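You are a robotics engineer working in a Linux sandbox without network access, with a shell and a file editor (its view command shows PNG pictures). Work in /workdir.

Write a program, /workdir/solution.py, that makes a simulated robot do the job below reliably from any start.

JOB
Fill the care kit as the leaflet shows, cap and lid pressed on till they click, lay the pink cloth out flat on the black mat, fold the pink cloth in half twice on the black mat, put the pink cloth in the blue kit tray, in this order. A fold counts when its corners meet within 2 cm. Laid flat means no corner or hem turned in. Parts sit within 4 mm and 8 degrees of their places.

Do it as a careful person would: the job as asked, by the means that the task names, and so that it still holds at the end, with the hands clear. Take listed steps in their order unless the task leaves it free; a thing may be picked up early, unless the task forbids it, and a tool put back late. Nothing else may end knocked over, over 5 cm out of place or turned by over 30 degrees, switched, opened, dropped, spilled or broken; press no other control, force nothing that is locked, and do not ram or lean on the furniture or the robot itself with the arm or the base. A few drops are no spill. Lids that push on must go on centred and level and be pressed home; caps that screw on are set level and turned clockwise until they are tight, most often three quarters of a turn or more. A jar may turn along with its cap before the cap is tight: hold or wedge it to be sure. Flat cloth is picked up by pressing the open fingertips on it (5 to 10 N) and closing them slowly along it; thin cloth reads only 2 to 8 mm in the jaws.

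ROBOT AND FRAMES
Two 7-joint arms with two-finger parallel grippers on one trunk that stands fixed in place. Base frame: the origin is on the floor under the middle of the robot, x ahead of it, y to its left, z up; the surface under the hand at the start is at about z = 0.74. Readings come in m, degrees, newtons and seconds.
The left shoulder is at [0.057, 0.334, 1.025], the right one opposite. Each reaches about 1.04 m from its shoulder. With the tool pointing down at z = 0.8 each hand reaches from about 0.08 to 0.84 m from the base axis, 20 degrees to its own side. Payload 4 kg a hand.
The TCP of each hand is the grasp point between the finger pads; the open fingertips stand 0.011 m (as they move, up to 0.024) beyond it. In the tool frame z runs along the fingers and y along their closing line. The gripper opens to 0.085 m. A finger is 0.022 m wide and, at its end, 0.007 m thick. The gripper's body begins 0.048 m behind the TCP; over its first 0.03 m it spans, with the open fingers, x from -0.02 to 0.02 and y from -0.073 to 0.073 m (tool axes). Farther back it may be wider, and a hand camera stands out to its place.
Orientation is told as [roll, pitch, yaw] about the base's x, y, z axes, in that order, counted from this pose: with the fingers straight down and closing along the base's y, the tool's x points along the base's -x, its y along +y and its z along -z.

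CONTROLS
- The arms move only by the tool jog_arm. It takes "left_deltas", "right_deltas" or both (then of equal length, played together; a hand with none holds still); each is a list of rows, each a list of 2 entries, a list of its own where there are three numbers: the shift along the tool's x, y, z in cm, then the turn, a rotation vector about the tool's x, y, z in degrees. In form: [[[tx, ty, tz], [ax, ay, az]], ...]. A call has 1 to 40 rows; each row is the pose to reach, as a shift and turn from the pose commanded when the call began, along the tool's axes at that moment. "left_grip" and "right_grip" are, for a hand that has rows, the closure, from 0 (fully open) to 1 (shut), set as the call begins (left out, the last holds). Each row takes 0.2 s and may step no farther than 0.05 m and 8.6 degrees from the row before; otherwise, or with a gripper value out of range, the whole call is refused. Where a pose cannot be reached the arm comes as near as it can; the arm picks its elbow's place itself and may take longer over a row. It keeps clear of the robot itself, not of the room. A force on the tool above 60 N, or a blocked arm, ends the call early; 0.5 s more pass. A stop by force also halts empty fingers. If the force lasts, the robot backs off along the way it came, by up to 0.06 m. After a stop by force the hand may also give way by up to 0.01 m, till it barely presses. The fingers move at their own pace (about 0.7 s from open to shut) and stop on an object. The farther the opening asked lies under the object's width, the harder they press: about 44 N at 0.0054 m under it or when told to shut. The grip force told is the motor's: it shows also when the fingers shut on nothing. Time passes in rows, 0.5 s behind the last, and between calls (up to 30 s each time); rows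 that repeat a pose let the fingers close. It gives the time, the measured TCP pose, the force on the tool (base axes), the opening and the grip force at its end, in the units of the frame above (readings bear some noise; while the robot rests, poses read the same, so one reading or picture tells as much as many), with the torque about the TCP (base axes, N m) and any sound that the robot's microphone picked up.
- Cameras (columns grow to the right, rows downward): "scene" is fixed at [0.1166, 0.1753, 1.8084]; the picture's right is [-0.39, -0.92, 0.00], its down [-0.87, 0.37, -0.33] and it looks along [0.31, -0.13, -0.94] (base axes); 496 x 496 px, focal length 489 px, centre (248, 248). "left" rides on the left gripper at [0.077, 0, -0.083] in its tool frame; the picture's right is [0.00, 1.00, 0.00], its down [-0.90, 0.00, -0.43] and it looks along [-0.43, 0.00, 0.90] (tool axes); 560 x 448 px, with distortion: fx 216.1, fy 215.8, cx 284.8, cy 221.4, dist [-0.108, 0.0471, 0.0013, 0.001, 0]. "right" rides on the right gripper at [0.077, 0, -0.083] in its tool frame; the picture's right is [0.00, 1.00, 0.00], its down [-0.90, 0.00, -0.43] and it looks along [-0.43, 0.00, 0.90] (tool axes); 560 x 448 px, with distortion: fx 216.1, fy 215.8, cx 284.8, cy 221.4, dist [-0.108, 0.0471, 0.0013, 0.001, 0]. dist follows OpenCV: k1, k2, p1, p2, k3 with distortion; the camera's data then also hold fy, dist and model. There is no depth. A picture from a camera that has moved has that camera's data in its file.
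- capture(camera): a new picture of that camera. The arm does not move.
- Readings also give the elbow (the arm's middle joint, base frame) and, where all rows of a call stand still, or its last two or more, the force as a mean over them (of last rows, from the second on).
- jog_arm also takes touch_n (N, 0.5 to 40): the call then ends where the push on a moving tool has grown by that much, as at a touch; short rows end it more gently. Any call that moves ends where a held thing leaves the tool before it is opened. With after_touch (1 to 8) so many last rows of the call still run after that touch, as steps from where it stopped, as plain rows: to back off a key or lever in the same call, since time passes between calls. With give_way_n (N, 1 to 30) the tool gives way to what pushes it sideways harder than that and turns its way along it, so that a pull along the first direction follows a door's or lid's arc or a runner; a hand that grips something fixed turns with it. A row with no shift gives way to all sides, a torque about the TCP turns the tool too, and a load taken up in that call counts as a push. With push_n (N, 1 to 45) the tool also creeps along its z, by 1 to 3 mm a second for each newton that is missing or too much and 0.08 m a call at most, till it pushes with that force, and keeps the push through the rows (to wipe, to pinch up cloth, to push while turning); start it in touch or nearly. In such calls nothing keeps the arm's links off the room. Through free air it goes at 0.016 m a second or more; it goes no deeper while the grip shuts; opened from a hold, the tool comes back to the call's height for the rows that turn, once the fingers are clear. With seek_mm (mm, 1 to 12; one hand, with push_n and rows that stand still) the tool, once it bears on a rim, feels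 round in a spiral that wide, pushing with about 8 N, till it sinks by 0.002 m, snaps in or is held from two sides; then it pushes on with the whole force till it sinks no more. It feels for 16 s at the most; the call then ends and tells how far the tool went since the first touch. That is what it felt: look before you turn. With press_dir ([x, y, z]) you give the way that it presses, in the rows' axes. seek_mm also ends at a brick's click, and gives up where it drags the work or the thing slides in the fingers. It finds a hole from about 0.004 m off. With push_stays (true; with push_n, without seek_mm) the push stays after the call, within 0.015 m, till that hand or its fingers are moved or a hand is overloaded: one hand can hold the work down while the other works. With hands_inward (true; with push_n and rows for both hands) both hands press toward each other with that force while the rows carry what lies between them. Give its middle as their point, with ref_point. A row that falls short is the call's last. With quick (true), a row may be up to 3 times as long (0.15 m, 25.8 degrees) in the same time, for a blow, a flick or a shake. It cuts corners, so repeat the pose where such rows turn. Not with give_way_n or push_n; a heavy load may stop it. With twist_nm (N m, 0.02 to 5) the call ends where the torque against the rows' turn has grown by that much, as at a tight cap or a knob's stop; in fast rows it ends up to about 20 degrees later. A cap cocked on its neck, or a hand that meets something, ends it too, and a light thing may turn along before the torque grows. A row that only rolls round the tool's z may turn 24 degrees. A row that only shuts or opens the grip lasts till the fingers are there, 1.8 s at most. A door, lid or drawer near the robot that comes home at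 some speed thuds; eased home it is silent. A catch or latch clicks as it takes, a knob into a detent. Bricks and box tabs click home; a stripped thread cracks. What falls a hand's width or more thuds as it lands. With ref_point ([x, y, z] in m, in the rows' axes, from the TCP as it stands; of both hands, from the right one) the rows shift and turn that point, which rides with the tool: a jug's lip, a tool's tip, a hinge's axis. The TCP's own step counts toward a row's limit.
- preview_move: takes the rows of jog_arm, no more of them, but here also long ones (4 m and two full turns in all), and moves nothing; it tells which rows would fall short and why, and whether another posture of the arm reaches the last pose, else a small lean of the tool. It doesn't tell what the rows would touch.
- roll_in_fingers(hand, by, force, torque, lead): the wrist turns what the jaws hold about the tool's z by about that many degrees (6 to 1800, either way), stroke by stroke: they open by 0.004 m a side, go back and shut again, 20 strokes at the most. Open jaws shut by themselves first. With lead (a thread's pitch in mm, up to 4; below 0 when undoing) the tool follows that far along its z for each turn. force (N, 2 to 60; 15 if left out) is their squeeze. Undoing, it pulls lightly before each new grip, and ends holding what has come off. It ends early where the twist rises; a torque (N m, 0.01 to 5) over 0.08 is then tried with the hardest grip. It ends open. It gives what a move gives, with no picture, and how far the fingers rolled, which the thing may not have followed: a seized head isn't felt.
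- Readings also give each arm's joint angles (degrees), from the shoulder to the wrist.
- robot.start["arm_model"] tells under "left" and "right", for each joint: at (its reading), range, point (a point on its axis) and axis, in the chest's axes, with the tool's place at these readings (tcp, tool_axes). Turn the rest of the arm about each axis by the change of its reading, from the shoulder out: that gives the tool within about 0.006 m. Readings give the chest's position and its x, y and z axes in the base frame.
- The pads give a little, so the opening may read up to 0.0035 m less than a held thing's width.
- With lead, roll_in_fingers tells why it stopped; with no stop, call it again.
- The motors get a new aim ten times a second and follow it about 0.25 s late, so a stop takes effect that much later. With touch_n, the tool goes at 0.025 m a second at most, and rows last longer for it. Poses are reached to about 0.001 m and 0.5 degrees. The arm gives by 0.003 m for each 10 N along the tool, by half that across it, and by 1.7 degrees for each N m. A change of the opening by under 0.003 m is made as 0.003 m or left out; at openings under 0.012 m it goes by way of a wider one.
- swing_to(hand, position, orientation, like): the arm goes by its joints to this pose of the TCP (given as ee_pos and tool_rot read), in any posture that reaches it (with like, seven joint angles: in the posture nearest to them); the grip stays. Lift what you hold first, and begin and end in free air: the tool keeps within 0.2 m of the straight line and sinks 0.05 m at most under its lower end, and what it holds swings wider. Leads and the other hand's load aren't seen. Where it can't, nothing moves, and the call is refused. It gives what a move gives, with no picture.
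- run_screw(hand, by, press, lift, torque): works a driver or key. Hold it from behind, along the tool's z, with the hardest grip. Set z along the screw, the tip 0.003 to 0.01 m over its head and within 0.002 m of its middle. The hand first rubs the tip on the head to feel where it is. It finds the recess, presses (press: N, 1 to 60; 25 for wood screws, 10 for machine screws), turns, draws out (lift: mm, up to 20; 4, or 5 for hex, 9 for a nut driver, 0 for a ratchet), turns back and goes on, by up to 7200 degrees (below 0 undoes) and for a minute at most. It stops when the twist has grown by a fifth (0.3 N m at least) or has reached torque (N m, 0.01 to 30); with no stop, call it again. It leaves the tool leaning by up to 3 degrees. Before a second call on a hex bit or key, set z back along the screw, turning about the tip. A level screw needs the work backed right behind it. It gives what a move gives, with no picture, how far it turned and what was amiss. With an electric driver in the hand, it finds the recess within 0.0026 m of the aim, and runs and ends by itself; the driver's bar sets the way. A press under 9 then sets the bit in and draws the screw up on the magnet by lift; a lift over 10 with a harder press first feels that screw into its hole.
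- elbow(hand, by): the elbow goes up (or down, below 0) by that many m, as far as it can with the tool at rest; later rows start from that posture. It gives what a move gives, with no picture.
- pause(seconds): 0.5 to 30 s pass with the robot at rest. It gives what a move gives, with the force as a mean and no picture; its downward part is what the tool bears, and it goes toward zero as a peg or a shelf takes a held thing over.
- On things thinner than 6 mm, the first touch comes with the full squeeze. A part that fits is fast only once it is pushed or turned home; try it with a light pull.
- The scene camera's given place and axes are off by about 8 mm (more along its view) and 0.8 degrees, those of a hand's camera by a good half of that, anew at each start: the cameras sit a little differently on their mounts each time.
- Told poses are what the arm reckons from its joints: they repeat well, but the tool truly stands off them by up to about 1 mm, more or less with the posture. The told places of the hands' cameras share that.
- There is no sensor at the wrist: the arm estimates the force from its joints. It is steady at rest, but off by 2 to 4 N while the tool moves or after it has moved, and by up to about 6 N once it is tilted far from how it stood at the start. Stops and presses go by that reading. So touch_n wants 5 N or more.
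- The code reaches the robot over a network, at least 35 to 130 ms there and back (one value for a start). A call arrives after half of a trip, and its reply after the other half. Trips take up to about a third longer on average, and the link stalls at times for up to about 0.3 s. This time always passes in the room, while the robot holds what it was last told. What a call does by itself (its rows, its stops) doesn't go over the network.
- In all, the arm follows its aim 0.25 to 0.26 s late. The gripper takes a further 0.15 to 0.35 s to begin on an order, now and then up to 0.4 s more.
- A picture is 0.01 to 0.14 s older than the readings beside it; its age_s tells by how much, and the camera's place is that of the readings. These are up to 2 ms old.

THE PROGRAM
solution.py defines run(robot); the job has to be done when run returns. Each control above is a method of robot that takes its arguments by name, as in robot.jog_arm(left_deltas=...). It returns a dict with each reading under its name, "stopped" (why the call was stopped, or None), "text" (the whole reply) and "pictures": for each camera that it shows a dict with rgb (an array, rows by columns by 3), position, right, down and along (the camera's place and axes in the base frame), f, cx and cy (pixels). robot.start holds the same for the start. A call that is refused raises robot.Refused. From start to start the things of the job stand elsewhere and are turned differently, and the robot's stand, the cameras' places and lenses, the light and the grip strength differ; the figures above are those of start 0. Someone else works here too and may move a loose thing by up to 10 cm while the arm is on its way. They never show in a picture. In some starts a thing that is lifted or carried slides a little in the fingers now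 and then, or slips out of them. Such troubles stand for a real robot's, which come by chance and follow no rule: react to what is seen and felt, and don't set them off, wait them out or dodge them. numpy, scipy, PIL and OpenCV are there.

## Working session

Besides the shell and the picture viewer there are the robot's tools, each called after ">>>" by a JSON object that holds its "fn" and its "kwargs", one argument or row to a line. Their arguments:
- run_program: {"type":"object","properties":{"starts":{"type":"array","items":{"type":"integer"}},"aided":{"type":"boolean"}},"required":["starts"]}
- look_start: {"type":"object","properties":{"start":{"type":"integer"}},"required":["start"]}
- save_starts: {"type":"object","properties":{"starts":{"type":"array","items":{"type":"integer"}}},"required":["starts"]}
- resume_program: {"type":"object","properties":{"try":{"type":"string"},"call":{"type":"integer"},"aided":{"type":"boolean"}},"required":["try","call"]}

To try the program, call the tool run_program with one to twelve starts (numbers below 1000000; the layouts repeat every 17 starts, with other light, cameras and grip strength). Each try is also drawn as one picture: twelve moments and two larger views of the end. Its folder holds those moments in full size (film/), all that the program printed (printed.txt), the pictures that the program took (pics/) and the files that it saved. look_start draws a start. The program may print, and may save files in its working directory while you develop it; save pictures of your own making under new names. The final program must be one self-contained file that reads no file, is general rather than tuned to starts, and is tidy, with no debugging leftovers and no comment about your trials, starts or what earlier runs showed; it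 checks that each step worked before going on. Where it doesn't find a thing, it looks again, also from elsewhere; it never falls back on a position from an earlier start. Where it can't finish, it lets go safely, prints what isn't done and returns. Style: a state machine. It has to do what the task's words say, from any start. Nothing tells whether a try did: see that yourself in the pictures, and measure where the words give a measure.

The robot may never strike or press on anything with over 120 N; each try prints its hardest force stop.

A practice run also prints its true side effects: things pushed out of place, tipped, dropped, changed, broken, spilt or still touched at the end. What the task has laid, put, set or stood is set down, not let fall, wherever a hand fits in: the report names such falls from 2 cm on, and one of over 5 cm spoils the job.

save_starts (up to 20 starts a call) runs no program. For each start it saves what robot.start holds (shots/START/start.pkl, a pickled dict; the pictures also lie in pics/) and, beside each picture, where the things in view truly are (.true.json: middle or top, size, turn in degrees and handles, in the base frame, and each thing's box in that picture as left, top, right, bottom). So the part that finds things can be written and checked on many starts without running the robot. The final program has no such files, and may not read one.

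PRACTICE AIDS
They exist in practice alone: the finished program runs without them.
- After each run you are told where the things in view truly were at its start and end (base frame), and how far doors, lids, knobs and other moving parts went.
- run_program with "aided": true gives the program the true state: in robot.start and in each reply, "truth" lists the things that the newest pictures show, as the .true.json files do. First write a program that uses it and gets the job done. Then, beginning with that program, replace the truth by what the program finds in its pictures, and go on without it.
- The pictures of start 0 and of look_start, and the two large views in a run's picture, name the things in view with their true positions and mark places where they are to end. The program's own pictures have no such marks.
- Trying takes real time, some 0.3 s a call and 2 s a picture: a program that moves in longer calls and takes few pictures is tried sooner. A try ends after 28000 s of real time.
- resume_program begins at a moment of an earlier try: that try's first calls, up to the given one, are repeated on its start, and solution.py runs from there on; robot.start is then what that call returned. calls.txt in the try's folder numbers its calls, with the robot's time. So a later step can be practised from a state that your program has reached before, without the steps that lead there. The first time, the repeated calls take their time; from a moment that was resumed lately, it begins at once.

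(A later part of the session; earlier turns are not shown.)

```bash
cd /workdir; python3 -c "
import json,pickle,numpy as np
for s in range(17):
    d=pickle.load(open(f'shots/{s}/start.pkl','rb'))
    p=d['pictures']
    print(s,d['left_ee_pos'],d['right_ee_pos'],d['left_tool_rot'],d['right_tool_rot'],d['chest position'],'scene',p['scene']['position'],p['scene']['f'],p['scene']['rgb'].shape,'hand',p['left']['f'],p['left']['rgb'].shape,p['left'].get('dist'),np.round(p['left']['position']-d['left_ee_pos'],3),np.round(p['left']['along'],2))
"
```

```text
0 [0.4721, 0.2697, 1.0664] [0.5068, -0.1957, 1.0096] [0.0, 0.0, 0.0] [0.0, 0.0, 0.0] [-0.0001, 0.0, 1.0248] scene [0.1166 0.1753 1.8084] 488.8 (496, 496, 3) hand 216.1 (448, 560, 3) [-0.108   0.0471  0.0013  0.001   0.    ] [-0.076 -0.     0.083] [ 0.43  0.   -0.9 ]
1 [0.3755, 0.0237, 1.0034] [0.3052, -0.7381, 0.994] [0.0, 0.0, 0.1] [0.0, 0.0, 0.0] [0.0002, 0.0001, 1.0248] scene [ 0.3824 -0.9064  1.6549] 491.7 (496, 496, 3) hand 216.1 (448, 560, 3) [-0.108   0.0471  0.0013  0.001   0.    ] [-0.076 -0.001  0.083] [ 0.43  0.   -0.9 ]
2 [0.5029, 0.2053, 0.9925] [0.4705, -0.2718, 1.0551] [0.0, 0.1, 0.0] [-0.1, -0.1, 0.1] [0.0001, 0.0, 1.0249] scene [ 0.0489 -0.8103  1.2695] 509.3 (496, 496, 3) hand 216.1 (448, 560, 3) [-0.108   0.0471  0.0013  0.001   0.    ] [-0.078  0.     0.083] [ 0.43 -0.   -0.9 ]
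3 [0.4784, 0.2586, 1.0295] [0.4793, -0.257, 1.0599] [0.1, 0.0, 0.1] [0.0, -0.1, 0.0] [0.0, 0.0, 1.0248] scene [ 0.2754 -0.7805  1.899 ] 609.7 (496, 496, 3) hand 216.1 (448, 560, 3) [-0.108   0.0471  0.0013  0.001   0.    ] [-0.078  0.     0.083] [ 0.43  0.   -0.9 ]
4 [0.4473, 0.1062, 1.0536] [0.4708, -0.2717, 1.079] [0.0, 0.0, -0.1] [0.0, 0.0, 0.1] [-0.0001, -0.0001, 1.0248] scene [-0.1279 -0.8077  1.0868] 447.6 (496, 496, 3) hand 216.1 (448, 560, 3) [-0.108   0.0471  0.0013  0.001   0.    ] [-0.076 -0.     0.083] [ 0.43 -0.   -0.9 ]
5 [0.5351, 0.0935, 0.9805] [0.4874, -0.2404, 1.0693] [0.0, 0.0, 0.0] [0.1, -0.1, 0.0] [0.0002, -0.0001, 1.0249] scene [ 0.2995 -0.7979  1.4726] 417.6 (496, 496, 3) hand 216.1 (448, 560, 3) [-0.108   0.0471  0.0013  0.001   0.    ] [-0.076  0.     0.083] [ 0.43  0.   -0.9 ]
6 [0.4408, 0.1302, 1.0698] [0.5254, -0.3456, 1.0225] [-0.1, 0.0, 0.0] [0.0, 0.0, 0.0] [0.0001, -0.0, 1.0249] scene [0.2563 0.0713 1.8493] 457.1 (496, 496, 3) hand 216.1 (448, 560, 3) [-0.108   0.0471  0.0013  0.001   0.    ] [-0.077  0.002  0.083] [ 0.43 -0.   -0.9 ]
7 [0.4992, 0.214, 0.978] [0.4926, -0.23, 1.0037] [0.0, 0.0, 0.0] [0.0, -0.1, 0.0] [-0.0002, -0.0001, 1.0248] scene [ 0.0141 -0.0739  2.1439] 610.1 (496, 496, 3) hand 216.1 (448, 560, 3) [-0.108   0.0471  0.0013  0.001   0.    ] [-0.077 -0.001  0.083] [ 0.43 -0.   -0.9 ]
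8 [0.3763, 0.0037, 0.9786] [0.4455, -0.4422, 1.073] [-0.1, 0.1, 0.1] [-0.1, 0.0, 0.0] [-0.0001, 0.0001, 1.0249] scene [-0.0529  0.7384  2.2777] 681.4 (496, 496, 3) hand 216.1 (448, 560, 3) [-0.108   0.0471  0.0013  0.001   0.    ] [-0.077 -0.001  0.083] [ 0.43 -0.   -0.9 ]
9 [0.509, 0.1903, 1.0481] [0.4664, -0.2793, 1.0187] [0.0, 0.0, 0.0] [0.0, 0.0, 0.0] [0.0001, 0.0, 1.0249] scene [-0.0407 -1.0611  2.1113] 681.4 (496, 496, 3) hand 216.1 (448, 560, 3) [-0.108   0.0471  0.0013  0.001   0.    ] [-0.076  0.001  0.083] [ 0.43  0.   -0.9 ]
10 [0.4494, 0.0979, 1.0545] [0.5648, -0.4547, 0.987] [0.0, 0.0, 0.0] [0.0, 0.0, 0.1] [-0.0001, 0.0004, 1.0248] scene [-0.0751 -1.4377  1.8461] 681.4 (496, 496, 3) hand 216.1 (448, 560, 3) [-0.108   0.0471  0.0013  0.001   0.    ] [-0.078  0.001  0.083] [ 0.43  0.   -0.9 ]
11 [0.5197, 0.1597, 1.0024] [0.4354, -0.1484, 1.0714] [0.0, 0.0, 0.1] [0.0, 0.0, 0.1] [-0.0, 0.0001, 1.0249] scene [ 0.1936 -0.7432  1.4167] 420.4 (496, 496, 3) hand 216.1 (448, 560, 3) [-0.108   0.0471  0.0013  0.001   0.    ] [-0.076  0.     0.083] [ 0.43  0.   -0.9 ]
12 [0.4422, 0.1257, 1.0413] [0.5046, -0.2033, 1.0023] [0.0, 0.0, 0.1] [0.0, -0.1, 0.0] [0.0, 0.0001, 1.0249] scene [0.0244 0.237  2.1852] 622.1 (496, 496, 3) hand 216.1 (448, 560, 3) [-0.108   0.0471  0.0013  0.001   0.    ] [-0.076  0.     0.083] [ 0.43  0.   -0.9 ]
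13 [0.4808, 0.2532, 1.0152] [0.4853, -0.2446, 1.0373] [0.0, 0.0, 0.0] [0.0, 0.0, 0.0] [0.0, 0.0, 1.0248] scene [ 0.4274 -0.5158  1.7108] 452.1 (496, 496, 3) hand 216.1 (448, 560, 3) [-0.108   0.0471  0.0013  0.001   0.    ] [-0.077 -0.001  0.083] [ 0.43  0.   -0.9 ]
14 [0.4369, 0.1442, 1.0859] [0.505, -0.2823, 1.028] [0.0, -0.1, -0.1] [-0.1, -0.1, 0.0] [0.0002, 0.0002, 1.0249] scene [ 0.1392 -0.9754  1.7721] 634.0 (496, 496, 3) hand 216.1 (448, 560, 3) [-0.108   0.0471  0.0013  0.001   0.    ] [-0.078  0.     0.083] [ 0.43  0.   -0.9 ]
15 [0.4524, 0.0822, 1.0823] [0.4924, -0.3767, 1.054] [0.0, 0.0, 0.0] [0.0, 0.0, -0.2] [-0.0001, -0.0001, 1.0248] scene [ 0.0288 -1.1362  1.5414] 681.4 (496, 496, 3) hand 216.1 (448, 560, 3) [-0.108   0.0471  0.0013  0.001   0.    ] [-0.077 -0.001  0.083] [ 0.43 -0.   -0.9 ]
16 [0.3751, -0.0271, 1.029] [0.4279, -0.438, 1.0885] [0.0, 0.0, 0.0] [0.0, 0.0, 0.0] [-0.0001, -0.0, 1.025] scene [-0.5209 -1.1971  2.0221] 681.4 (496, 496, 3) hand 216.1 (448, 560, 3) [-0.108   0.0471  0.0013  0.001   0.    ] [-0.078 -0.     0.083] [ 0.43  0.   -0.9 ]
```

>>> {"fn": "look_start", "kwargs": {
  "start": 6
}}

```text
time_s: 0.0
left_ee_pos: [0.4408, 0.1302, 1.0698]
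left_tool_rot: [-0.1, 0.0, 0.0]
left_force: [0.0, 0.0, 0.0]
left_moment: [0.0, 0.0, 0.0]
left_gripper_width: 0.0851
left_gripper_force: 0.0
left_joint angles: [-2.0, 21.7, -43.7, 81.4, 14.9, 82.6, 138.5]
left_elbow: [0.2108, 0.3421, 1.417]
right_ee_pos: [0.5254, -0.3456, 1.0225]
right_tool_rot: [0.0, 0.0, 0.0]
right_force: [0.0, 0.0, 0.0]
right_moment: [0.0, 0.0, 0.0]
right_gripper_width: 0.0851
right_gripper_force: 0.1
right_joint angles: [33.9, 30.0, 58.7, 83.8, -25.7, 80.5, -154.3]
right_elbow: [0.2429, -0.217, 1.387]
chest position: [0.0001, -0.0, 1.0249]
chest axes: [[1.0, 0.0004, 0.0], [-0.0004, 1.0, 0.0], [0.0, 0.0, 1.0]]
pictures: runs/002_start6/pics/000_scene.png, runs/002_start6/pics/000_right.png, runs/002_start6/pics/000_left.png
```

```bash
cd /workdir; grep -A17 -e 'mist bottle' -e 'dust blower' -e 'polish tin' -e 'dropper' -e 'swab' -e 'port brush' -e 'pump cap' -e 'tin lid' v/truth.txt | sed -e "s/'centre': //; s/'size': //; s/'foot_top_z': //; s/'tilt': 0, //" | cut -c1-90
```

```text
blue mist bottle
   0 {[0.601, -0.232, 0.784], [0.03, 0.03, 0.089], 'yaw': 94.0, [0.74, 0.829]}
   1 {[0.64, -0.586, 0.784], [0.03, 0.03, 0.089], 'yaw': -158.0, [0.74, 0.829]}
   2 {[0.28, -0.267, 0.784], [0.03, 0.03, 0.089], 'yaw': -163.0, [0.74, 0.829]}
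   3 {[0.835, -0.209, 0.784], [0.03, 0.03, 0.089], 'yaw': 68.0, [0.74, 0.829]}
   4 {[0.667, -0.325, 0.784], [0.03, 0.03, 0.089], 'yaw': 26.0, [0.74, 0.829]}
   5 {[0.727, -0.454, 0.784], [0.03, 0.03, 0.089], 'yaw': -19.0, [0.74, 0.829]}
   6 {[0.586, -0.287, 0.784], [0.03, 0.03, 0.089], 'yaw': 28.0, [0.74, 0.829]}
   7 {[0.324, -0.234, 0.784], [0.03, 0.03, 0.089], 'yaw': 68.0, [0.74, 0.829]}
   8 {[0.402, -0.414, 0.784], [0.03, 0.03, 0.089], 'yaw': -170.0, [0.74, 0.829]}
   9 {[0.585, -0.327, 0.784], [0.03, 0.03, 0.089], 'yaw': 130.0, [0.74, 0.829]}
   10 {[0.547, -0.444, 0.784], [0.03, 0.03, 0.089], 'yaw': 53.0, [0.74, 0.829]}
   11 {[0.368, -0.262, 0.784], [0.03, 0.03, 0.089], 'yaw': -133.0, [0.74, 0.829]}
   12 {[0.566, -0.272, 0.784], [0.03, 0.03, 0.089], 'yaw': -126.0, [0.74, 0.829]}
   13 {[0.414, -0.303, 0.784], [0.03, 0.03, 0.089], 'yaw': -168.0, [0.74, 0.829]}
   14 {[0.682, -0.325, 0.784], [0.03, 0.03, 0.089], 'yaw': 4.0, [0.74, 0.829]}
   15 {[0.567, -0.512, 0.784], [0.03, 0.03, 0.089], 'yaw': 21.0, [0.74, 0.829]}
   16 {[0.272, -0.573, 0.784], [0.03, 0.03, 0.089], 'yaw': 11.0, [0.74, 0.829]}
brown dropper bottle
   0 {[0.391, -0.384, 0.774], [0.024, 0.024, 0.068], 'yaw': 151.0, [0.74, 0.808]}
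   1 {[0.488, -0.604, 0.774], [0.024, 0.024, 0.068], 'yaw': -97.0, [0.74, 0.808]}
   2 {[0.396, -0.37, 0.774], [0.024, 0.024, 0.068], 'yaw': 179.0, [0.74, 0.808]}
   3 {[0.673, -0.3, 0.774], [0.024, 0.024, 0.068], 'yaw': -28.0, [0.74, 0.808]}
   4 {[0.722, -0.363, 0.774], [0.024, 0.024, 0.068], 'yaw': 138.0, [0.74, 0.808]}
   5 {[0.399, -0.375, 0.774], [0.024, 0.024, 0.068], 'yaw': -124.0, [0.74, 0.808]}
   6 {[0.643, -0.256, 0.774], [0.024, 0.024, 0.068], 'yaw': -45.0, [0.74, 0.808]}
   7 {[0.426, -0.211, 0.774], [0.024, 0.024, 0.068], 'yaw': -167.0, [0.74, 0.808]}
   8 {[0.593, -0.489, 0.774], [0.024, 0.024, 0.068], 'yaw': 94.0, [0.74, 0.808]}
   9 {[0.717, -0.26, 0.774], [0.024, 0.024, 0.068], 'yaw': 108.0, [0.74, 0.808]}
   10 {[0.44, -0.344, 0.774], [0.024, 0.024, 0.068], 'yaw': -90.0, [0.74, 0.808]}
   11 {[0.466, -0.25, 0.774], [0.024, 0.024, 0.068], 'yaw': -156.0, [0.74, 0.808]}
   12 {[0.299, -0.151, 0.774], [0.024, 0.024, 0.068], 'yaw': -7.0, [0.74, 0.808]}
   13 {[0.58, -0.281, 0.774], [0.024, 0.024, 0.068], 'yaw': -66.0, [0.74, 0.808]}
   14 {[0.572, -0.491, 0.774], [0.024, 0.024, 0.068], 'yaw': 89.0, [0.74, 0.808]}
   15 {[0.45, -0.441, 0.774], [0.024, 0.024, 0.068], 'yaw': 30.0, [0.74, 0.808]}
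   16 {[0.399, -0.407, 0.774], [0.024, 0.024, 0.068], 'yaw': 155.0, [0.74, 0.808]}
--
green swab tube
   0 {[0.347, -0.295, 0.773], [0.019, 0.019, 0.066], 'yaw': 128.0, [0.74, 0.806]}
   1 {[0.77, -0.336, 0.773], [0.019, 0.019, 0.066], 'yaw': 16.0, [0.74, 0.806]}
   2 {[0.798, -0.334, 0.773], [0.019, 0.019, 0.066], 'yaw': 42.0, [0.74, 0.806]}
   3 {[0.73, -0.399, 0.773], [0.019, 0.019, 0.066], 'yaw': 77.0, [0.74, 0.806]}
   4 {[0.343, -0.313, 0.773], [0.019, 0.019, 0.066], 'yaw': 98.0, [0.74, 0.806]}
   5 {[0.391, -0.247, 0.773], [0.019, 0.019, 0.066], 'yaw': 63.0, [0.74, 0.806]}
   6 {[0.421, -0.387, 0.773], [0.019, 0.019, 0.066], 'yaw': 37.0, [0.74, 0.806]}
   7 {[0.523, -0.308, 0.773], [0.019, 0.019, 0.066], 'yaw': 111.0, [0.74, 0.806]}
   8 {[0.481, -0.512, 0.773], [0.019, 0.019, 0.066], 'yaw': 101.0, [0.74, 0.806]}
   9 {[0.771, -0.406, 0.773], [0.019, 0.019, 0.066], 'yaw': -158.0, [0.74, 0.806]}
   10 {[0.519, -0.361, 0.773], [0.019, 0.019, 0.066], 'yaw': 179.0, [0.74, 0.806]}
   11 {[0.539, -0.226, 0.773], [0.019, 0.019, 0.066], 'yaw': 137.0, [0.74, 0.806]}
   12 {[0.317, -0.41, 0.773], [0.019, 0.019, 0.066], 'yaw': -74.0, [0.74, 0.806]}
   13 {[0.382, -0.113, 0.773], [0.019, 0.019, 0.066], 'yaw': -156.0, [0.74, 0.806]}
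   14 {[0.541, -0.399, 0.773], [0.019, 0.019, 0.066], 'yaw': 40.0, [0.74, 0.806]}
   15 {[0.416, -0.379, 0.773], [0.019, 0.019, 0.066], 'yaw': -53.0, [0.74, 0.806]}
   16 {[0.582, -0.399, 0.773], [0.019, 0.019, 0.066], 'yaw': -68.0, [0.74, 0.806]}
--
orange pump cap
   0 {[0.425, -0.206, 0.754], [0.023, 0.023, 0.028], 'yaw': 145.0, [0.74, 0.767]}
   1 {[0.761, -0.394, 0.754], [0.023, 0.023, 0.028], 'yaw': -22.0, [0.74, 0.767]}
   2 {[0.325, -0.25, 0.754], [0.023, 0.023, 0.028], 'yaw': 180.0, [0.74, 0.767]}
   3 {[0.724, -0.223, 0.754], [0.023, 0.023, 0.028], 'yaw': -98.0, [0.74, 0.767]}
   4 {[0.391, -0.373, 0.754], [0.023, 0.023, 0.028], 'yaw': 13.0, [0.74, 0.767]}
   5 {[0.694, -0.357, 0.754], [0.023, 0.023, 0.028], 'yaw': 152.0, [0.74, 0.767]}
   6 {[0.465, -0.431, 0.754], [0.023, 0.023, 0.028], 'yaw': -83.0, [0.74, 0.767]}
   7 {[0.473, -0.301, 0.754], [0.023, 0.023, 0.028], 'yaw': 45.0, [0.74, 0.767]}
   8 {[0.721, -0.572, 0.754], [0.023, 0.023, 0.028], 'yaw': -76.0, [0.74, 0.767]}
   9 {[0.81, -0.336, 0.754], [0.023, 0.023, 0.028], 'yaw': 162.0, [0.74, 0.767]}
   10 {[0.426, -0.392, 0.754], [0.023, 0.023, 0.028], 'yaw': 166.0, [0.74, 0.767]}
   11 {[0.637, -0.395, 0.754], [0.023, 0.023, 0.028], 'yaw': 55.0, [0.74, 0.767]}
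   12 {[0.662, -0.205, 0.754], [0.023, 0.023, 0.028], 'yaw': -152.0, [0.74, 0.767]}
   13 {[0.575, -0.377, 0.754], [0.023, 0.023, 0.028], 'yaw': -152.0, [0.74, 0.767]}
   14 {[0.438, -0.439, 0.754], [0.023, 0.023, 0.028], 'yaw': 153.0, [0.74, 0.767]}
   15 {[0.615, -0.423, 0.754], [0.023, 0.023, 0.028], 'yaw': 147.0, [0.74, 0.767]}
   16 {[0.391, -0.458, 0.754], [0.023, 0.023, 0.028], 'yaw': -70.0, [0.74, 0.767]}
--
purple tin lid
   0 {[0.556, -0.295, 0.745], [0.045, 0.045, 0.011], 'yaw': -92.0, [0.74, 0.751]}
   1 {[0.464, -0.476, 0.745], [0.045, 0.045, 0.011], 'yaw': 54.0, [0.74, 0.751]}
   2 {[0.44, -0.256, 0.745], [0.045, 0.045, 0.011], 'yaw': -171.0, [0.74, 0.751]}
   3 {[0.425, -0.245, 0.745], [0.045, 0.045, 0.011], 'yaw': 171.0, [0.74, 0.751]}
   4 {[0.433, -0.427, 0.745], [0.045, 0.045, 0.011], 'yaw': 180.0, [0.74, 0.751]}
   5 {[0.505, -0.423, 0.745], [0.045, 0.045, 0.011], 'yaw': -92.0, [0.74, 0.751]}
   6 {[0.457, -0.255, 0.745], [0.045, 0.045, 0.011], 'yaw': 7.0, [0.74, 0.751]}
   7 {[0.547, -0.244, 0.745], [0.045, 0.045, 0.011], 'yaw': 81.0, [0.74, 0.751]}
   8 {[0.675, -0.474, 0.745], [0.045, 0.045, 0.011], 'yaw': -156.0, [0.74, 0.751]}
   9 {[0.52, -0.267, 0.745], [0.045, 0.045, 0.011], 'yaw': -160.0, [0.74, 0.751]}
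   10 {[0.459, -0.462, 0.745], [0.045, 0.045, 0.011], 'yaw': 105.0, [0.74, 0.751]}
   11 {[0.616, -0.251, 0.745], [0.045, 0.045, 0.011], 'yaw': -87.0, [0.74, 0.751]}
   12 {[0.599, -0.349, 0.745], [0.045, 0.045, 0.011], 'yaw': -19.0, [0.74, 0.751]}
   13 {[0.489, -0.345, 0.745], [0.045, 0.045, 0.011], 'yaw': 131.0, [0.74, 0.751]}
   14 {[0.426, -0.372, 0.745], [0.045, 0.045, 0.011], 'yaw': 134.0, [0.74, 0.751]}
   15 {[0.449, -0.509, 0.745], [0.045, 0.045, 0.011], 'yaw': -88.0, [0.74, 0.751]}
   16 {[0.362, -0.528, 0.745], [0.045, 0.045, 0.011], 'yaw': 7.0, [0.74, 0.751]}
red dust blower
   0 {[0.495, -0.209, 0.784], [0.041, 0.041, 0.088], 'yaw': -121.0, [0.74, 0.828]}
   1 {[0.722, -0.47, 0.784], [0.041, 0.041, 0.088], 'yaw': 14.0, [0.74, 0.828]}
   2 {[0.71, -0.289, 0.784], [0.041, 0.041, 0.088], 'yaw': 144.0, [0.74, 0.828]}
   3 {[0.511, -0.242, 0.784], [0.041, 0.041, 0.088], 'yaw': 96.0, [0.74, 0.828]}
   4 {[0.36, -0.464, 0.784], [0.041, 0.041, 0.088], 'yaw': -122.0, [0.74, 0.828]}
   5 {[0.468, -0.354, 0.784], [0.041, 0.041, 0.088], 'yaw': -44.0, [0.74, 0.828]}
   6 {[0.652, -0.44, 0.784], [0.041, 0.041, 0.088], 'yaw': -96.0, [0.74, 0.828]}
   7 {[0.413, -0.37, 0.784], [0.041, 0.041, 0.088], 'yaw': -85.0, [0.74, 0.828]}
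   8 {[0.828, -0.475, 0.784], [0.041, 0.041, 0.088], 'yaw': -179.0, [0.74, 0.828]}
   9 {[0.419, -0.335, 0.784], [0.041, 0.041, 0.088], 'yaw': -43.0, [0.74, 0.828]}
   10 {[0.597, -0.54, 0.784], [0.041, 0.041, 0.088], 'yaw': 103.0, [0.74, 0.828]}
   11 {[0.824, -0.315, 0.784], [0.041, 0.041, 0.088], 'yaw': 137.0, [0.74, 0.828]}
   12 {[0.46, -0.328, 0.784], [0.041, 0.041, 0.088], 'yaw': 35.0, [0.74, 0.828]}
   13 {[0.722, -0.327, 0.784], [0.041, 0.041, 0.088], 'yaw': 10.0, [0.74, 0.828]}
   14 {[0.571, -0.319, 0.784], [0.041, 0.041, 0.088], 'yaw': 42.0, [0.74, 0.828]}
   15 {[0.749, -0.409, 0.784], [0.041, 0.041, 0.088], 'yaw': 55.0, [0.74, 0.828]}
   16 {[0.515, -0.448, 0.784], [0.041, 0.041, 0.088], 'yaw': 177.0, [0.74, 0.828]}
silver polish tin
   0 {[0.441, -0.307, 0.755], [0.044, 0.044, 0.03], 'yaw': -40.0, [0.74, 0.77]}
   1 {[0.545, -0.452, 0.755], [0.044, 0.044, 0.03], 'yaw': -79.0, [0.74, 0.77]}
   2 {[0.548, -0.338, 0.755], [0.044, 0.044, 0.03], 'yaw': -1.0, [0.74, 0.77]}
   3 {[0.466, -0.376, 0.755], [0.044, 0.044, 0.03], 'yaw': 104.0, [0.74, 0.77]}
   4 {[0.509, -0.419, 0.755], [0.044, 0.044, 0.03], 'yaw': -106.0, [0.74, 0.77]}
   5 {[0.542, -0.328, 0.755], [0.044, 0.044, 0.03], 'yaw': -11.0, [0.74, 0.77]}
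   6 {[0.735, -0.428, 0.755], [0.044, 0.044, 0.03], 'yaw': 74.0, [0.74, 0.77]}
   7 {[0.631, -0.389, 0.755], [0.044, 0.044, 0.03], 'yaw': -41.0, [0.74, 0.77]}
   8 {[0.51, -0.429, 0.755], [0.044, 0.044, 0.03], 'yaw': 70.0, [0.74, 0.77]}
   9 {[0.44, -0.427, 0.755], [0.044, 0.044, 0.03], 'yaw': 16.0, [0.74, 0.77]}
   10 {[0.37, -0.381, 0.755], [0.044, 0.044, 0.03], 'yaw': 77.0, [0.74, 0.77]}
   11 {[0.478, -0.391, 0.755], [0.044, 0.044, 0.03], 'yaw': -115.0, [0.74, 0.77]}
   12 {[0.444, -0.408, 0.755], [0.044, 0.044, 0.03], 'yaw': 92.0, [0.74, 0.77]}
   13 {[0.465, -0.237, 0.755], [0.044, 0.044, 0.03], 'yaw': -38.0, [0.74, 0.77]}
   14 {[0.613, -0.425, 0.755], [0.044, 0.044, 0.03], 'yaw': -5.0, [0.74, 0.77]}
   15 {[0.517, -0.391, 0.755], [0.044, 0.044, 0.03], 'yaw': 47.0, [0.74, 0.77]}
   16 {[0.275, -0.458, 0.755], [0.044, 0.044, 0.03], 'yaw': -63.0, [0.74, 0.77]}
--
yellow port brush
   0 {[0.363, -0.202, 0.77], [0.028, 0.028, 0.06], 'yaw': -70.0, [0.74, 0.8]}
   1 {[0.413, -0.551, 0.77], [0.028, 0.028, 0.06], 'yaw': 40.0, [0.74, 0.8]}
   2 {[0.572, -0.26, 0.77], [0.028, 0.028, 0.06], 'yaw': -81.0, [0.74, 0.8]}
   3 {[0.748, -0.28, 0.77], [0.028, 0.028, 0.06], 'yaw': -160.0, [0.74, 0.8]}
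   4 {[0.407, -0.317, 0.77], [0.028, 0.028, 0.06], 'yaw': -125.0, [0.74, 0.8]}
   5 {[0.618, -0.354, 0.77], [0.028, 0.028, 0.06], 'yaw': 141.0, [0.74, 0.8]}
   6 {[0.515, -0.356, 0.77], [0.028, 0.028, 0.06], 'yaw': 163.0, [0.74, 0.8]}
   7 {[0.483, -0.362, 0.77], [0.028, 0.028, 0.06], 'yaw': 118.0, [0.74, 0.8]}
   8 {[0.425, -0.539, 0.77], [0.028, 0.028, 0.06], 'yaw': 131.0, [0.74, 0.8]}
   9 {[0.55, -0.416, 0.77], [0.028, 0.028, 0.06], 'yaw': 82.0, [0.74, 0.8]}
   10 {[0.394, -0.519, 0.77], [0.028, 0.028, 0.06], 'yaw': -75.0, [0.74, 0.8]}
   11 {[0.374, -0.356, 0.77], [0.028, 0.028, 0.06], 'yaw': 154.0, [0.74, 0.8]}
   12 {[0.734, -0.315, 0.77], [0.028, 0.028, 0.06], 'yaw': -111.0, [0.74, 0.8]}
   13 {[0.647, -0.263, 0.77], [0.028, 0.028, 0.06], 'yaw': -47.0, [0.74, 0.8]}
   14 {[0.475, -0.515, 0.77], [0.028, 0.028, 0.06], 'yaw': 105.0, [0.74, 0.8]}
   15 {[0.63, -0.512, 0.77], [0.028, 0.028, 0.06], 'yaw': -146.0, [0.74, 0.8]}
   16 {[0.44, -0.506, 0.77], [0.028, 0.028, 0.06], 'yaw': -65.0, [0.74, 0.8]}
```

View /workdir/runs/002_start6/pics/000_scene.png

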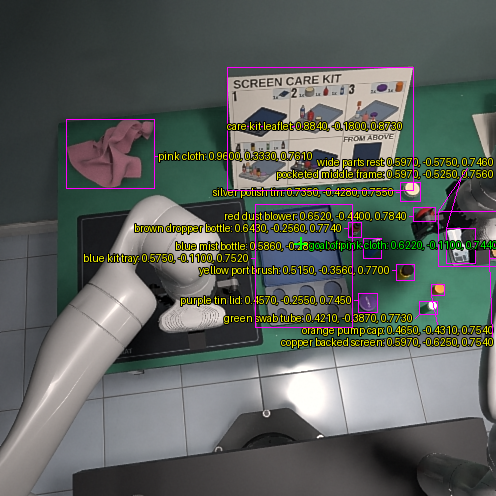

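```bash
mkdir -p /workdir/dev && cd /workdir && cat > dev/lib0.py <<'EOF'
import math, pickle, time, os
import numpy as np
import cv2
from scipy.spatial.transform import Rotation as Rot

DOWN = np.diag([-1.0, 1.0, -1.0])
def rot(roll=0, pitch=0, yaw=0):
    return Rot.from_euler('xyz', [roll, pitch, yaw], degrees=True).as_matrix() @ DOWN
def rpy(R):
    return Rot.from_matrix(R @ DOWN).as_euler('xyz', degrees=True)

class Bot:
    def __init__(s, robot):
        s.r = robot; s.last = robot.start; s.n = 0
        s.cmd = {h: s.meas(h) for h in ('left', 'right')}
    def meas(s, h):
        return np.array(s.last[h + '_ee_pos'], float), rot(*s.last[h + '_tool_rot'])
    def rows(s, h, poses):
        p0, R0 = s.cmd[h]
        return [[(R0.T @ (p - p0) * 100).tolist(), Rot.from_matrix(R0.T @ R).as_rotvec(degrees=True).tolist()] for p, R in poses]
    def line(s, a, b, n):
        rv = Rot.from_matrix(a[1].T @ b[1]).as_rotvec()
        return [(a[0] + (b[0] - a[0]) * k / n, a[1] @ Rot.from_rotvec(rv * k / n).as_matrix()) for k in range(1, n + 1)]
    def steps(s, a, b, step, turn=8):
        ang = np.degrees(np.linalg.norm(Rot.from_matrix(a[1].T @ b[1]).as_rotvec()))
        return max(1, math.ceil(np.linalg.norm(b[0] - a[0]) / step), math.ceil(ang / turn))
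    def play(s, paths, grips=None, **kw):
        n = len(next(iter(paths.values())))
        for i in range(0, n, 40):
            a = {h + '_deltas': s.rows(h, P[i:i + 40]) for h, P in paths.items()}
            if grips and i == 0:
                a.update({h + '_grip': g for h, g in grips.items()})
            s.last = s.r.jog_arm(**a, **kw)
            for h, P in paths.items():
                s.cmd[h] = P[i:i + 40][-1]
                m = s.meas(h)
                if s.last['stopped'] or np.linalg.norm(m[0] - s.cmd[h][0]) > 0.006 or 'push_n' in kw:
                    s.cmd[h] = m
            if s.last['stopped']: break
        return s.last
    def move(s, h, p, R=None, step=0.045, grip=None, **kw):
        b = (np.array(p, float), s.cmd[h][1] if R is None else R)
        return s.play({h: s.line(s.cmd[h], b, s.steps(s.cmd[h], b, step))}, None if grip is None else {h: grip}, **kw)
    def cap(s, cam, name=None):
        r = s.r.capture(camera=cam)
        p = r['pictures'][cam]
        s.n += 1
        pickle.dump((p, r.get('truth')), open(f'cap_{s.n:03d}_{name or cam}.pkl', 'wb'))
        return p
def truth(rep, name):
    t = rep['truth']
    if isinstance(t, dict): t = t.get('things', t)
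    for x in t:
        if x['name'] == name: return x
EOF
cat dev/lib0.py > solution.py; cat >> solution.py <<'EOF'

def run(robot):
    b = Bot(robot)
    print(robot.start['truth'])
    L = truth(robot.start, 'care kit leaflet'); T = truth(robot.start, 'blue kit tray')
    c = np.array(L['centre'])
    t0 = time.time()
    r = b.move('left', [0.45, 0.42, 1.1], rot())
    print(r['text'], r.keys(), list(r['pictures']), time.time() - t0)
    for k, (dx, dy, dz) in enumerate([(-0.13, 0, 0.2), (-0.1, 0.11, 0.14), (-0.1, 0, 0.14), (-0.1, -0.11, 0.14), (-0.16, -0.11, 0.05), (-0.16, 0, 0.05), (-0.16, 0.11, 0.05)]):
        r = b.move('right', c + [dx, dy, dz], rot(0, -45, 0))
        print(r['text'])
        b.cap('right')
    t = np.array(T['centre'])
    b.move('right', t + [-0.05, 0, 0.15], rot(0, 0, 0)); b.cap('right')
    b.move('right', t + [-0.05, 0, 0.07], rot(0, 0, 0)); b.cap('right')
    b.move('right', t + [0.05, -0.22, 0.2], rot(0, 0, 0)); b.cap('right')
    b.move('right', t + [0.0, -0.22, 0.12], rot(0, 0, 0)); b.cap('right')
    C = np.array(truth(robot.start, 'pink cloth')['centre'])
    r = b.move('left', C + [-0.03, 0, 0.15], rot(0, -25, 0)); b.cap('left')
    print(r['text'])
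    print(time.time() - t0)
EOF
```

```text
(no output)
```

>>> {"fn": "run_program", "kwargs": {
  "starts": [7],
  "aided": true
}}

```text
start 7: the program ran to its end; ended at 26 s after 25 calls; force stops 0; side effects: none; picture: runs/003_start7/film.png
truly, at the start (base frame, m): blue mist bottle middle [0.324, -0.234, 0.784], turned 68.0 degrees; red dust blower middle [0.413, -0.37, 0.784], turned -85.0 degrees; silver polish tin middle [0.631, -0.389, 0.755], turned -41.0 degrees; brown dropper bottle middle [0.426, -0.211, 0.774], turned -167.0 degrees; green swab tube middle [0.523, -0.308, 0.773], turned 111.0 degrees; yellow port brush middle [0.483, -0.362, 0.77], turned 118.0 degrees; orange pump cap middle [0.473, -0.301, 0.754], turned 45.0 degrees; purple tin lid middle [0.547, -0.244, 0.745], turned 81.0 degrees; pink cloth middle [0.862, 0.345, 0.761], its own corners [[0.897, 0.233, 0.752], [0.886, 0.343, 0.741], [0.912, 0.476, 0.741], [0.768, 0.304, 0.741]], 31% lying open; black mat top [0.482, 0.28, 0.74], turned -90.0 degrees; kit case top [0.522, -0.06, 0.744], turned -90.0 degrees; blue kit tray middle [0.475, -0.06, 0.752], turned -90.0 degrees; pocketed middle frame middle [0.497, -0.475, 0.756], turned -90.0 degrees; care kit leaflet middle [0.788, -0.079, 0.873], turned -89.0 degrees; wide parts rest middle [0.497, -0.525, 0.746], turned -90.0 degrees; copper backed screen middle [0.497, -0.575, 0.754], turned -90.0 degrees
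truly, at the end (base frame, m): blue mist bottle middle [0.324, -0.234, 0.784], turned 68.0 degrees; red dust blower middle [0.413, -0.37, 0.784], turned -85.0 degrees; silver polish tin middle [0.631, -0.389, 0.755], turned -41.0 degrees; brown dropper bottle middle [0.426, -0.211, 0.774], turned -167.0 degrees; green swab tube middle [0.523, -0.308, 0.773], turned 111.0 degrees; yellow port brush middle [0.483, -0.362, 0.77], turned 118.0 degrees; orange pump cap middle [0.473, -0.301, 0.754], turned 45.0 degrees; purple tin lid middle [0.547, -0.244, 0.745], turned 81.0 degrees; pink cloth middle [0.862, 0.345, 0.761], its own corners [[0.897, 0.233, 0.752], [0.886, 0.343, 0.741], [0.912, 0.476, 0.741], [0.768, 0.304, 0.741]], 31% lying open; black mat top [0.482, 0.28, 0.74], turned -90.0 degrees; kit case top [0.522, -0.06, 0.744], turned -90.0 degrees; pocketed middle frame middle [0.497, -0.475, 0.756], turned -90.0 degrees; blue kit tray middle [0.475, -0.06, 0.752], turned -90.0 degrees; wide parts rest middle [0.497, -0.525, 0.746], turned -90.0 degrees; copper backed screen middle [0.497, -0.575, 0.754], turned -90.0 degrees; care kit leaflet middle [0.788, -0.079, 0.873], turned -89.0 degrees
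0.365, 1.375]
right joints allow a turn about the tool's z of: [280.0, -190.0]
chest position: [-0.0002, -0.0001, 1.0248]
chest axes: [[1.0, 0.0, 0.0], [0.0, 1.0, 0.0], [0.0, 0.0, 1.0]]
time_s: 14.3
left_ee_pos: [0.4506, 0.4192, 1.0993]
left_tool_rot: [0.0, 0.0, 0.0]
left_force: [0.4, 0.3, 0.0]
left_moment: [0.04, 0.04, -0.06]
left_gripper_width: 0.0851
left_gripper_force: 0.2
left_joint angles: [-54.2, 20.9, -60.0, 81.7, 18.0, 87.6, 175.1]
left_elbow: [0.1381, 0.4522, 1.42]
right_ee_pos: [0.6279, -0.0792, 0.9231]
right_tool_rot: [-0.1, -44.9, -0.1]
right_force: [0.7, 1.0, 0.4]
right_moment: [-0.01, 0.17, -0.08]
right_gripper_width: 0.0851
right_gripper_force: 0.0
right_joint angles: [8.4, 39.8, -41.4, 105.7, 96.9, 47.7, 68.3]
right_elbow: [0.3239, -0.298, 1.351]
right joints allow a turn about the tool's z of: [250.0, -100.0]
chest position: [-0.0002, -0.0, 1.0248]
chest axes: [[1.0, 0.0001, 0.0], [-0.0001, 1.0, 0.0], [0.0, 0.0, 1.0]]
time_s: 15.6
left_ee_pos: [0.4507, 0.4191, 1.0993]
left_tool_rot: [0.0, 0.0, 0.0]
left_force: [0.4, 0.2, -0.1]
left_moment: [-0.02, 0.03, -0.15]
left_gripper_width: 0.0851
left_gripper_force: 0.0
left_joint angles: [-54.2, 20.9, -60.0, 81.7, 18.0, 87.6, 175.1]
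left_elbow: [0.1381, 0.4522, 1.42]
right_ee_pos: [0.6284, 0.031, 0.9227]
right_tool_rot: [-0.2, -44.9, -0.1]
right_force: [2.3, 1.4, -0.4]
right_moment: [-0.06, 0.35, -0.04]
right_gripper_width: 0.0851
right_gripper_force: 0.1
right_joint angles: [21.8, 47.1, -41.6, 90.8, 90.3, 57.0, 73.3]
right_elbow: [0.3459, -0.2229, 1.314]
right joints allow a turn about the tool's z of: [250.0, -100.0]
chest position: [-0.0001, -0.0001, 1.0248]
chest axes: [[1.0, 0.0, -0.0001], [0.0, 1.0, 0.0], [0.0001, 0.0, 1.0]]
time_s: 25.9
left_ee_pos: [0.832, 0.3469, 0.9117]
left_tool_rot: [0.2, -24.9, 0.2]
left_force: [0.7, 0.7, 0.6]
left_moment: [-0.08, -0.02, -0.05]
left_gripper_width: 0.0851
left_gripper_force: 0.0
left_joint angles: [-16.6, 60.1, -44.6, 50.6, 46.7, 57.1, 159.9]
left_elbow: [0.4052, 0.44, 1.239]
right_ee_pos: [0.4749, -0.2799, 0.8726]
right_tool_rot: [0.0, 0.1, -0.1]
right_force: [0.8, -0.3, -0.8]
right_moment: [-0.02, 0.02, -0.03]
right_gripper_width: 0.0851
right_gripper_force: 0.1
right_joint angles: [-33.7, 46.1, -67.0, 105.2, 48.0, 63.1, 128.3]
right_elbow: [0.3039, -0.504, 1.3209]
left joints allow a turn about the tool's z of: [20.0, -360.0]
chest position: [-0.0002, -0.0001, 1.0248]
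chest axes: [[1.0, 0.0, 0.0], [0.0, 1.0, 0.0], [0.0, 0.0, 1.0]]
37.66148281097412
```

```bash
cd /workdir; ls -R runs/003_start7 | head -80; head -c 3500 runs/003_start7/printed.txt | tail -c 1500; cat runs/003_start7/calls.txt
```

```text
runs/003_start7:
calls.txt
cap_001_right.pkl
cap_002_right.pkl
cap_003_right.pkl
cap_004_right.pkl
cap_005_right.pkl
cap_006_right.pkl
cap_007_right.pkl
cap_008_right.pkl
cap_009_right.pkl
cap_010_right.pkl
cap_011_right.pkl
cap_012_left.pkl
film
film.png
pics
printed.txt
solution.py

runs/003_start7/film:
00_0s.png
01_0s.png
02_5s.png
03_5s.png
04_11s.png
05_11s.png
06_18s.png
07_18s.png
08_26s.png
09_26s.png
10_26s.png
11_26s.png

runs/003_start7/pics:
000_left.json
000_left.png
000_right.json
000_right.png
000_scene.json
000_scene.png
004_right.json
004_right.png
006_right.json
006_right.png
008_right.json
008_right.png
011_right.json
011_right.png
013_right.json
013_right.png
015_right.json
015_right.png
017_right.json
017_right.png
020_right.json
020_right.png
022_right.json
022_right.png
024_right.json
024_right.png
026_right.json
026_right.png
029_left.json
029_left.png
: [0.788, -0.079, 0.873], 'size': [0.42, 0.193, 0.265], 'yaw': -89.0, 'tilt': 0, 'foot_top_z': [0.74, 1.005]}, {'name': 'wide parts rest', 'centre': [0.497, -0.525, 0.746], 'size': [0.17, 0.15, 0.013], 'yaw': -90.0, 'tilt': 0, 'foot_top_z': [0.74, 0.753]}, {'name': 'copper backed screen', 'centre': [0.497, -0.575, 0.754], 'size': [0.066, 0.142, 0.002], 'yaw': -90.0, 'tilt': 0, 'foot_top_z': [0.753, 0.755]}]
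time_s: 2.6
left_ee_pos: [0.4507, 0.419, 1.0993]
left_tool_rot: [0.0, 0.0, 0.0]
left_force: [-0.2, 0.9, -0.1]
left_moment: [-0.22, 0.08, 0.08]
left_gripper_width: 0.0851
left_gripper_force: 0.1
left_joint angles: [-54.2, 20.9, -60.0, 81.7, 18.0, 87.6, 175.0]
left_elbow: [0.138, 0.453, 1.4201]
right_ee_pos: [0.4926, -0.2302, 1.0037]
right_tool_rot: [0.0, -0.1, 0.0]
right_force: [-0.6, 0.1, 0.7]
right_moment: [0.02, -0.01, 0.12]
right_gripper_width: 0.0851
right_gripper_force: 0.1
right_joint angles: [-24.6, 32.9, -61.4, 87.7, 29.3, 76.9, 140.3]
right_elbow: [0.2601, -0.431, 1.381]
left joints allow a turn about the tool's z of: [40.0, -360.0]
chest position: [-0.0002, -0.0001, 1.0248]
chest axes: [[1.0, 0.0, 0.0], [0.0, 1.0, 0.0], [0.0, 0.0, 1.0]] dict_keys(['stopped', 'text', 'time_s', 'left_ee_pos', 'left_tool_rot', 'left_force', 'left_moment', 'left_gripper_width', 'left_gripper_force', 'left_joint angles', 'left_elbow', 'right_ee_pos', 'right_tool_rot', 'right_force', 'right_moment', 'right_gripper_width', 'right_gripper_force', 'right_joint angles', 'right_elbow', "lef1 2.6 s jog_arm
2 5.2 s jog_arm
3 5.3 s capture
4 7.3 s jog_arm
5 7.4 s capture
6 8.7 s jog_arm
7 8.8 s capture
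8 10.8 s jog_arm
9 10.9 s capture
10 13.0 s jog_arm
11 13.1 s capture
12 14.3 s jog_arm
13 14.4 s capture
14 15.6 s jog_arm
15 15.7 s capture
16 17.7 s jog_arm
17 17.8 s capture
18 18.8 s jog_arm
19 18.9 s capture
20 21.1 s jog_arm
21 21.2 s capture
22 22.4 s jog_arm
23 22.5 s capture
24 25.9 s jog_arm
25 26.0 s capture
```

```bash
cd /workdir; python3 -c "
import cv2,numpy as np
L=[cv2.rotate(cv2.imread(f'runs/003_start7/pics/{n:03d}_right.png'),cv2.ROTATE_180) for n in (4,6,8,11,13,15,17,20,22,24,26)]+[cv2.rotate(cv2.imread('runs/003_start7/pics/029_left.png'),cv2.ROTATE_180)]
cv2.imwrite('v/a.png',np.vstack([np.hstack(L[:3]),np.hstack(L[3:6])]))
cv2.imwrite('v/b.png',np.vstack([np.hstack(L[6:9]),np.hstack(L[9:])]))
"
```

```text
(no output)
```

View /workdir/v/a.png

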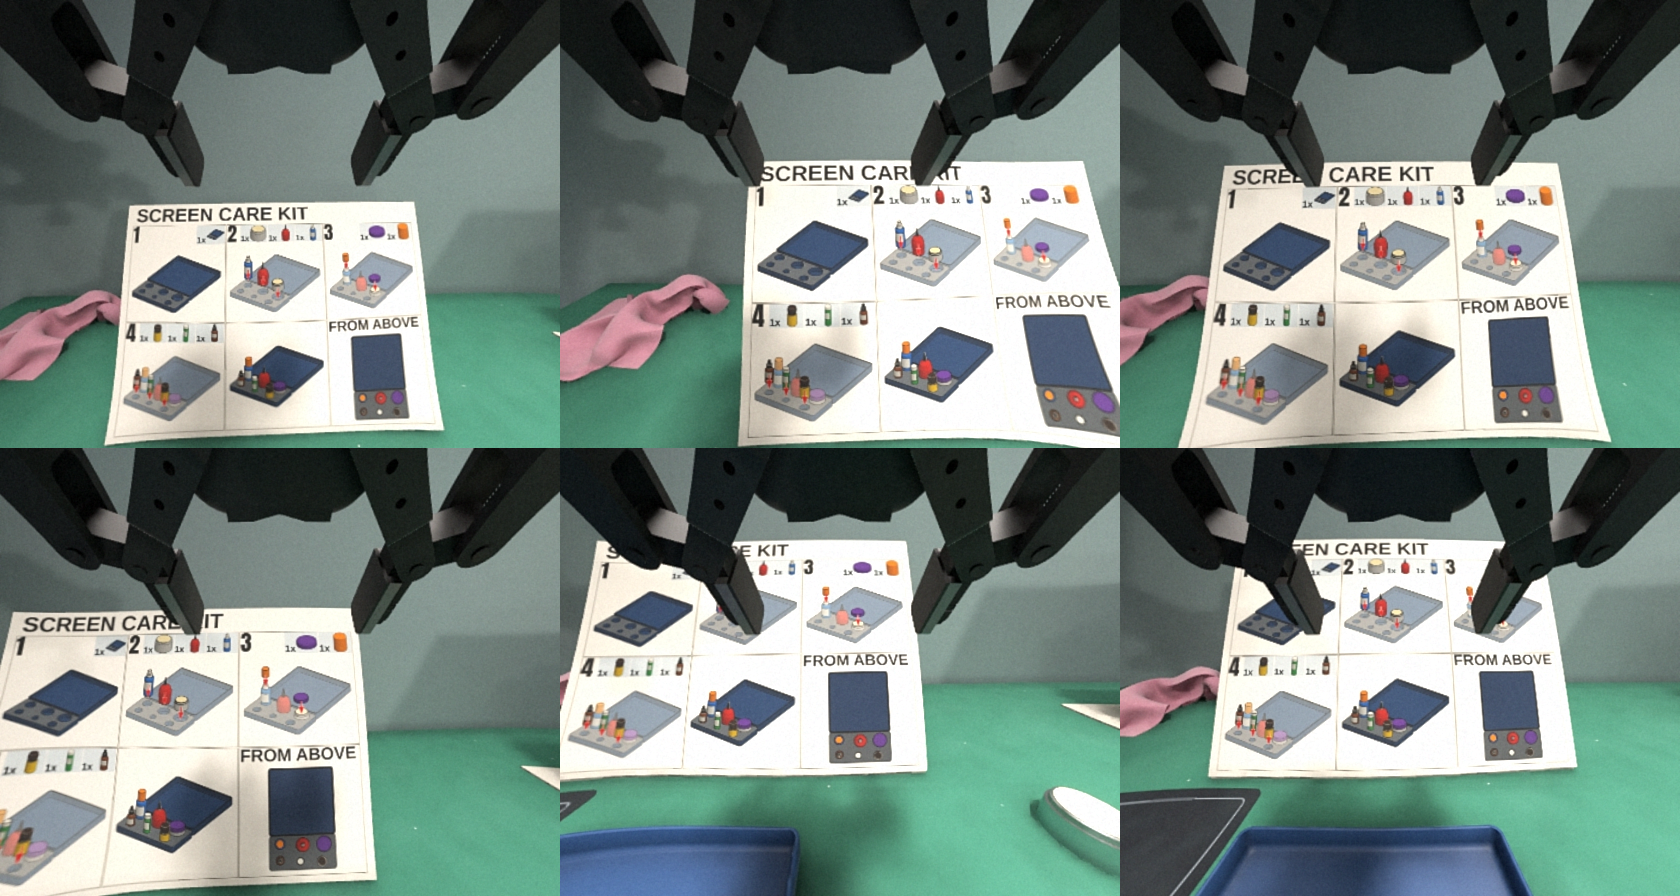

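View /workdir/v/b.png

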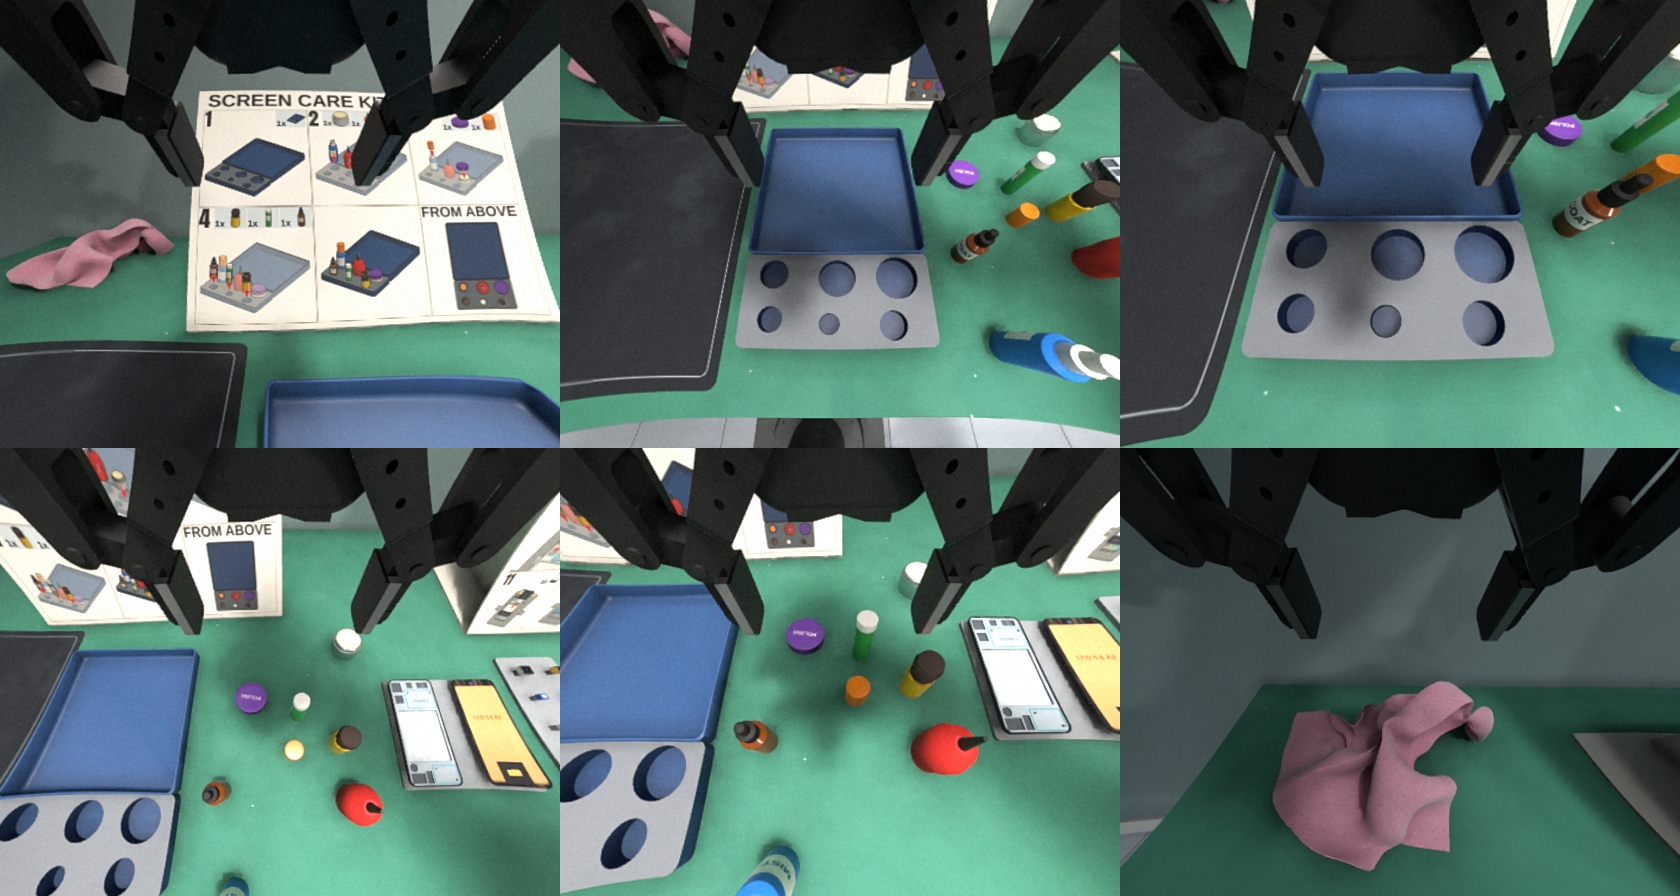

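```bash
cd /workdir; python3 -c "
import cv2,numpy as np
a=cv2.rotate(cv2.imread(f'runs/003_start7/pics/008_right.png'),cv2.ROTATE_180)
cv2.imwrite('v/a.png',cv2.resize(a[155:448,60:500],None,fx=3.5,fy=3.5,interpolation=cv2.INTER_CUBIC))
a=cv2.rotate(cv2.imread(f'runs/003_start7/pics/029_left.png'),cv2.ROTATE_180)
cv2.imwrite('v/b.png',cv2.resize(a[200:448,120:420],None,fx=3.5,fy=3.5,interpolation=cv2.INTER_CUBIC))
"; sed -n '1,1p' runs/003_start7/printed.txt | cut -c1-100; grep -a dict_keys runs/003_start7/printed.txt
```

```text
[{'name': 'blue mist bottle', 'centre': [0.324, -0.234, 0.784], 'size': [0.03, 0.03, 0.089], 'yaw': 
chest axes: [[1.0, 0.0, 0.0], [0.0, 1.0, 0.0], [0.0, 0.0, 1.0]] dict_keys(['stopped', 'text', 'time_s', 'left_ee_pos', 'left_tool_rot', 'left_force', 'left_moment', 'left_gripper_width', 'left_gripper_force', 'left_joint angles', 'left_elbow', 'right_ee_pos', 'right_tool_rot', 'right_force', 'right_moment', 'right_gripper_width', 'right_gripper_force', 'right_joint angles', 'right_elbow', "left joints allow a turn about the tool's z of", 'chest position', 'chest axes', 'truth', 'pictures']) [] 2.518328905105591
```

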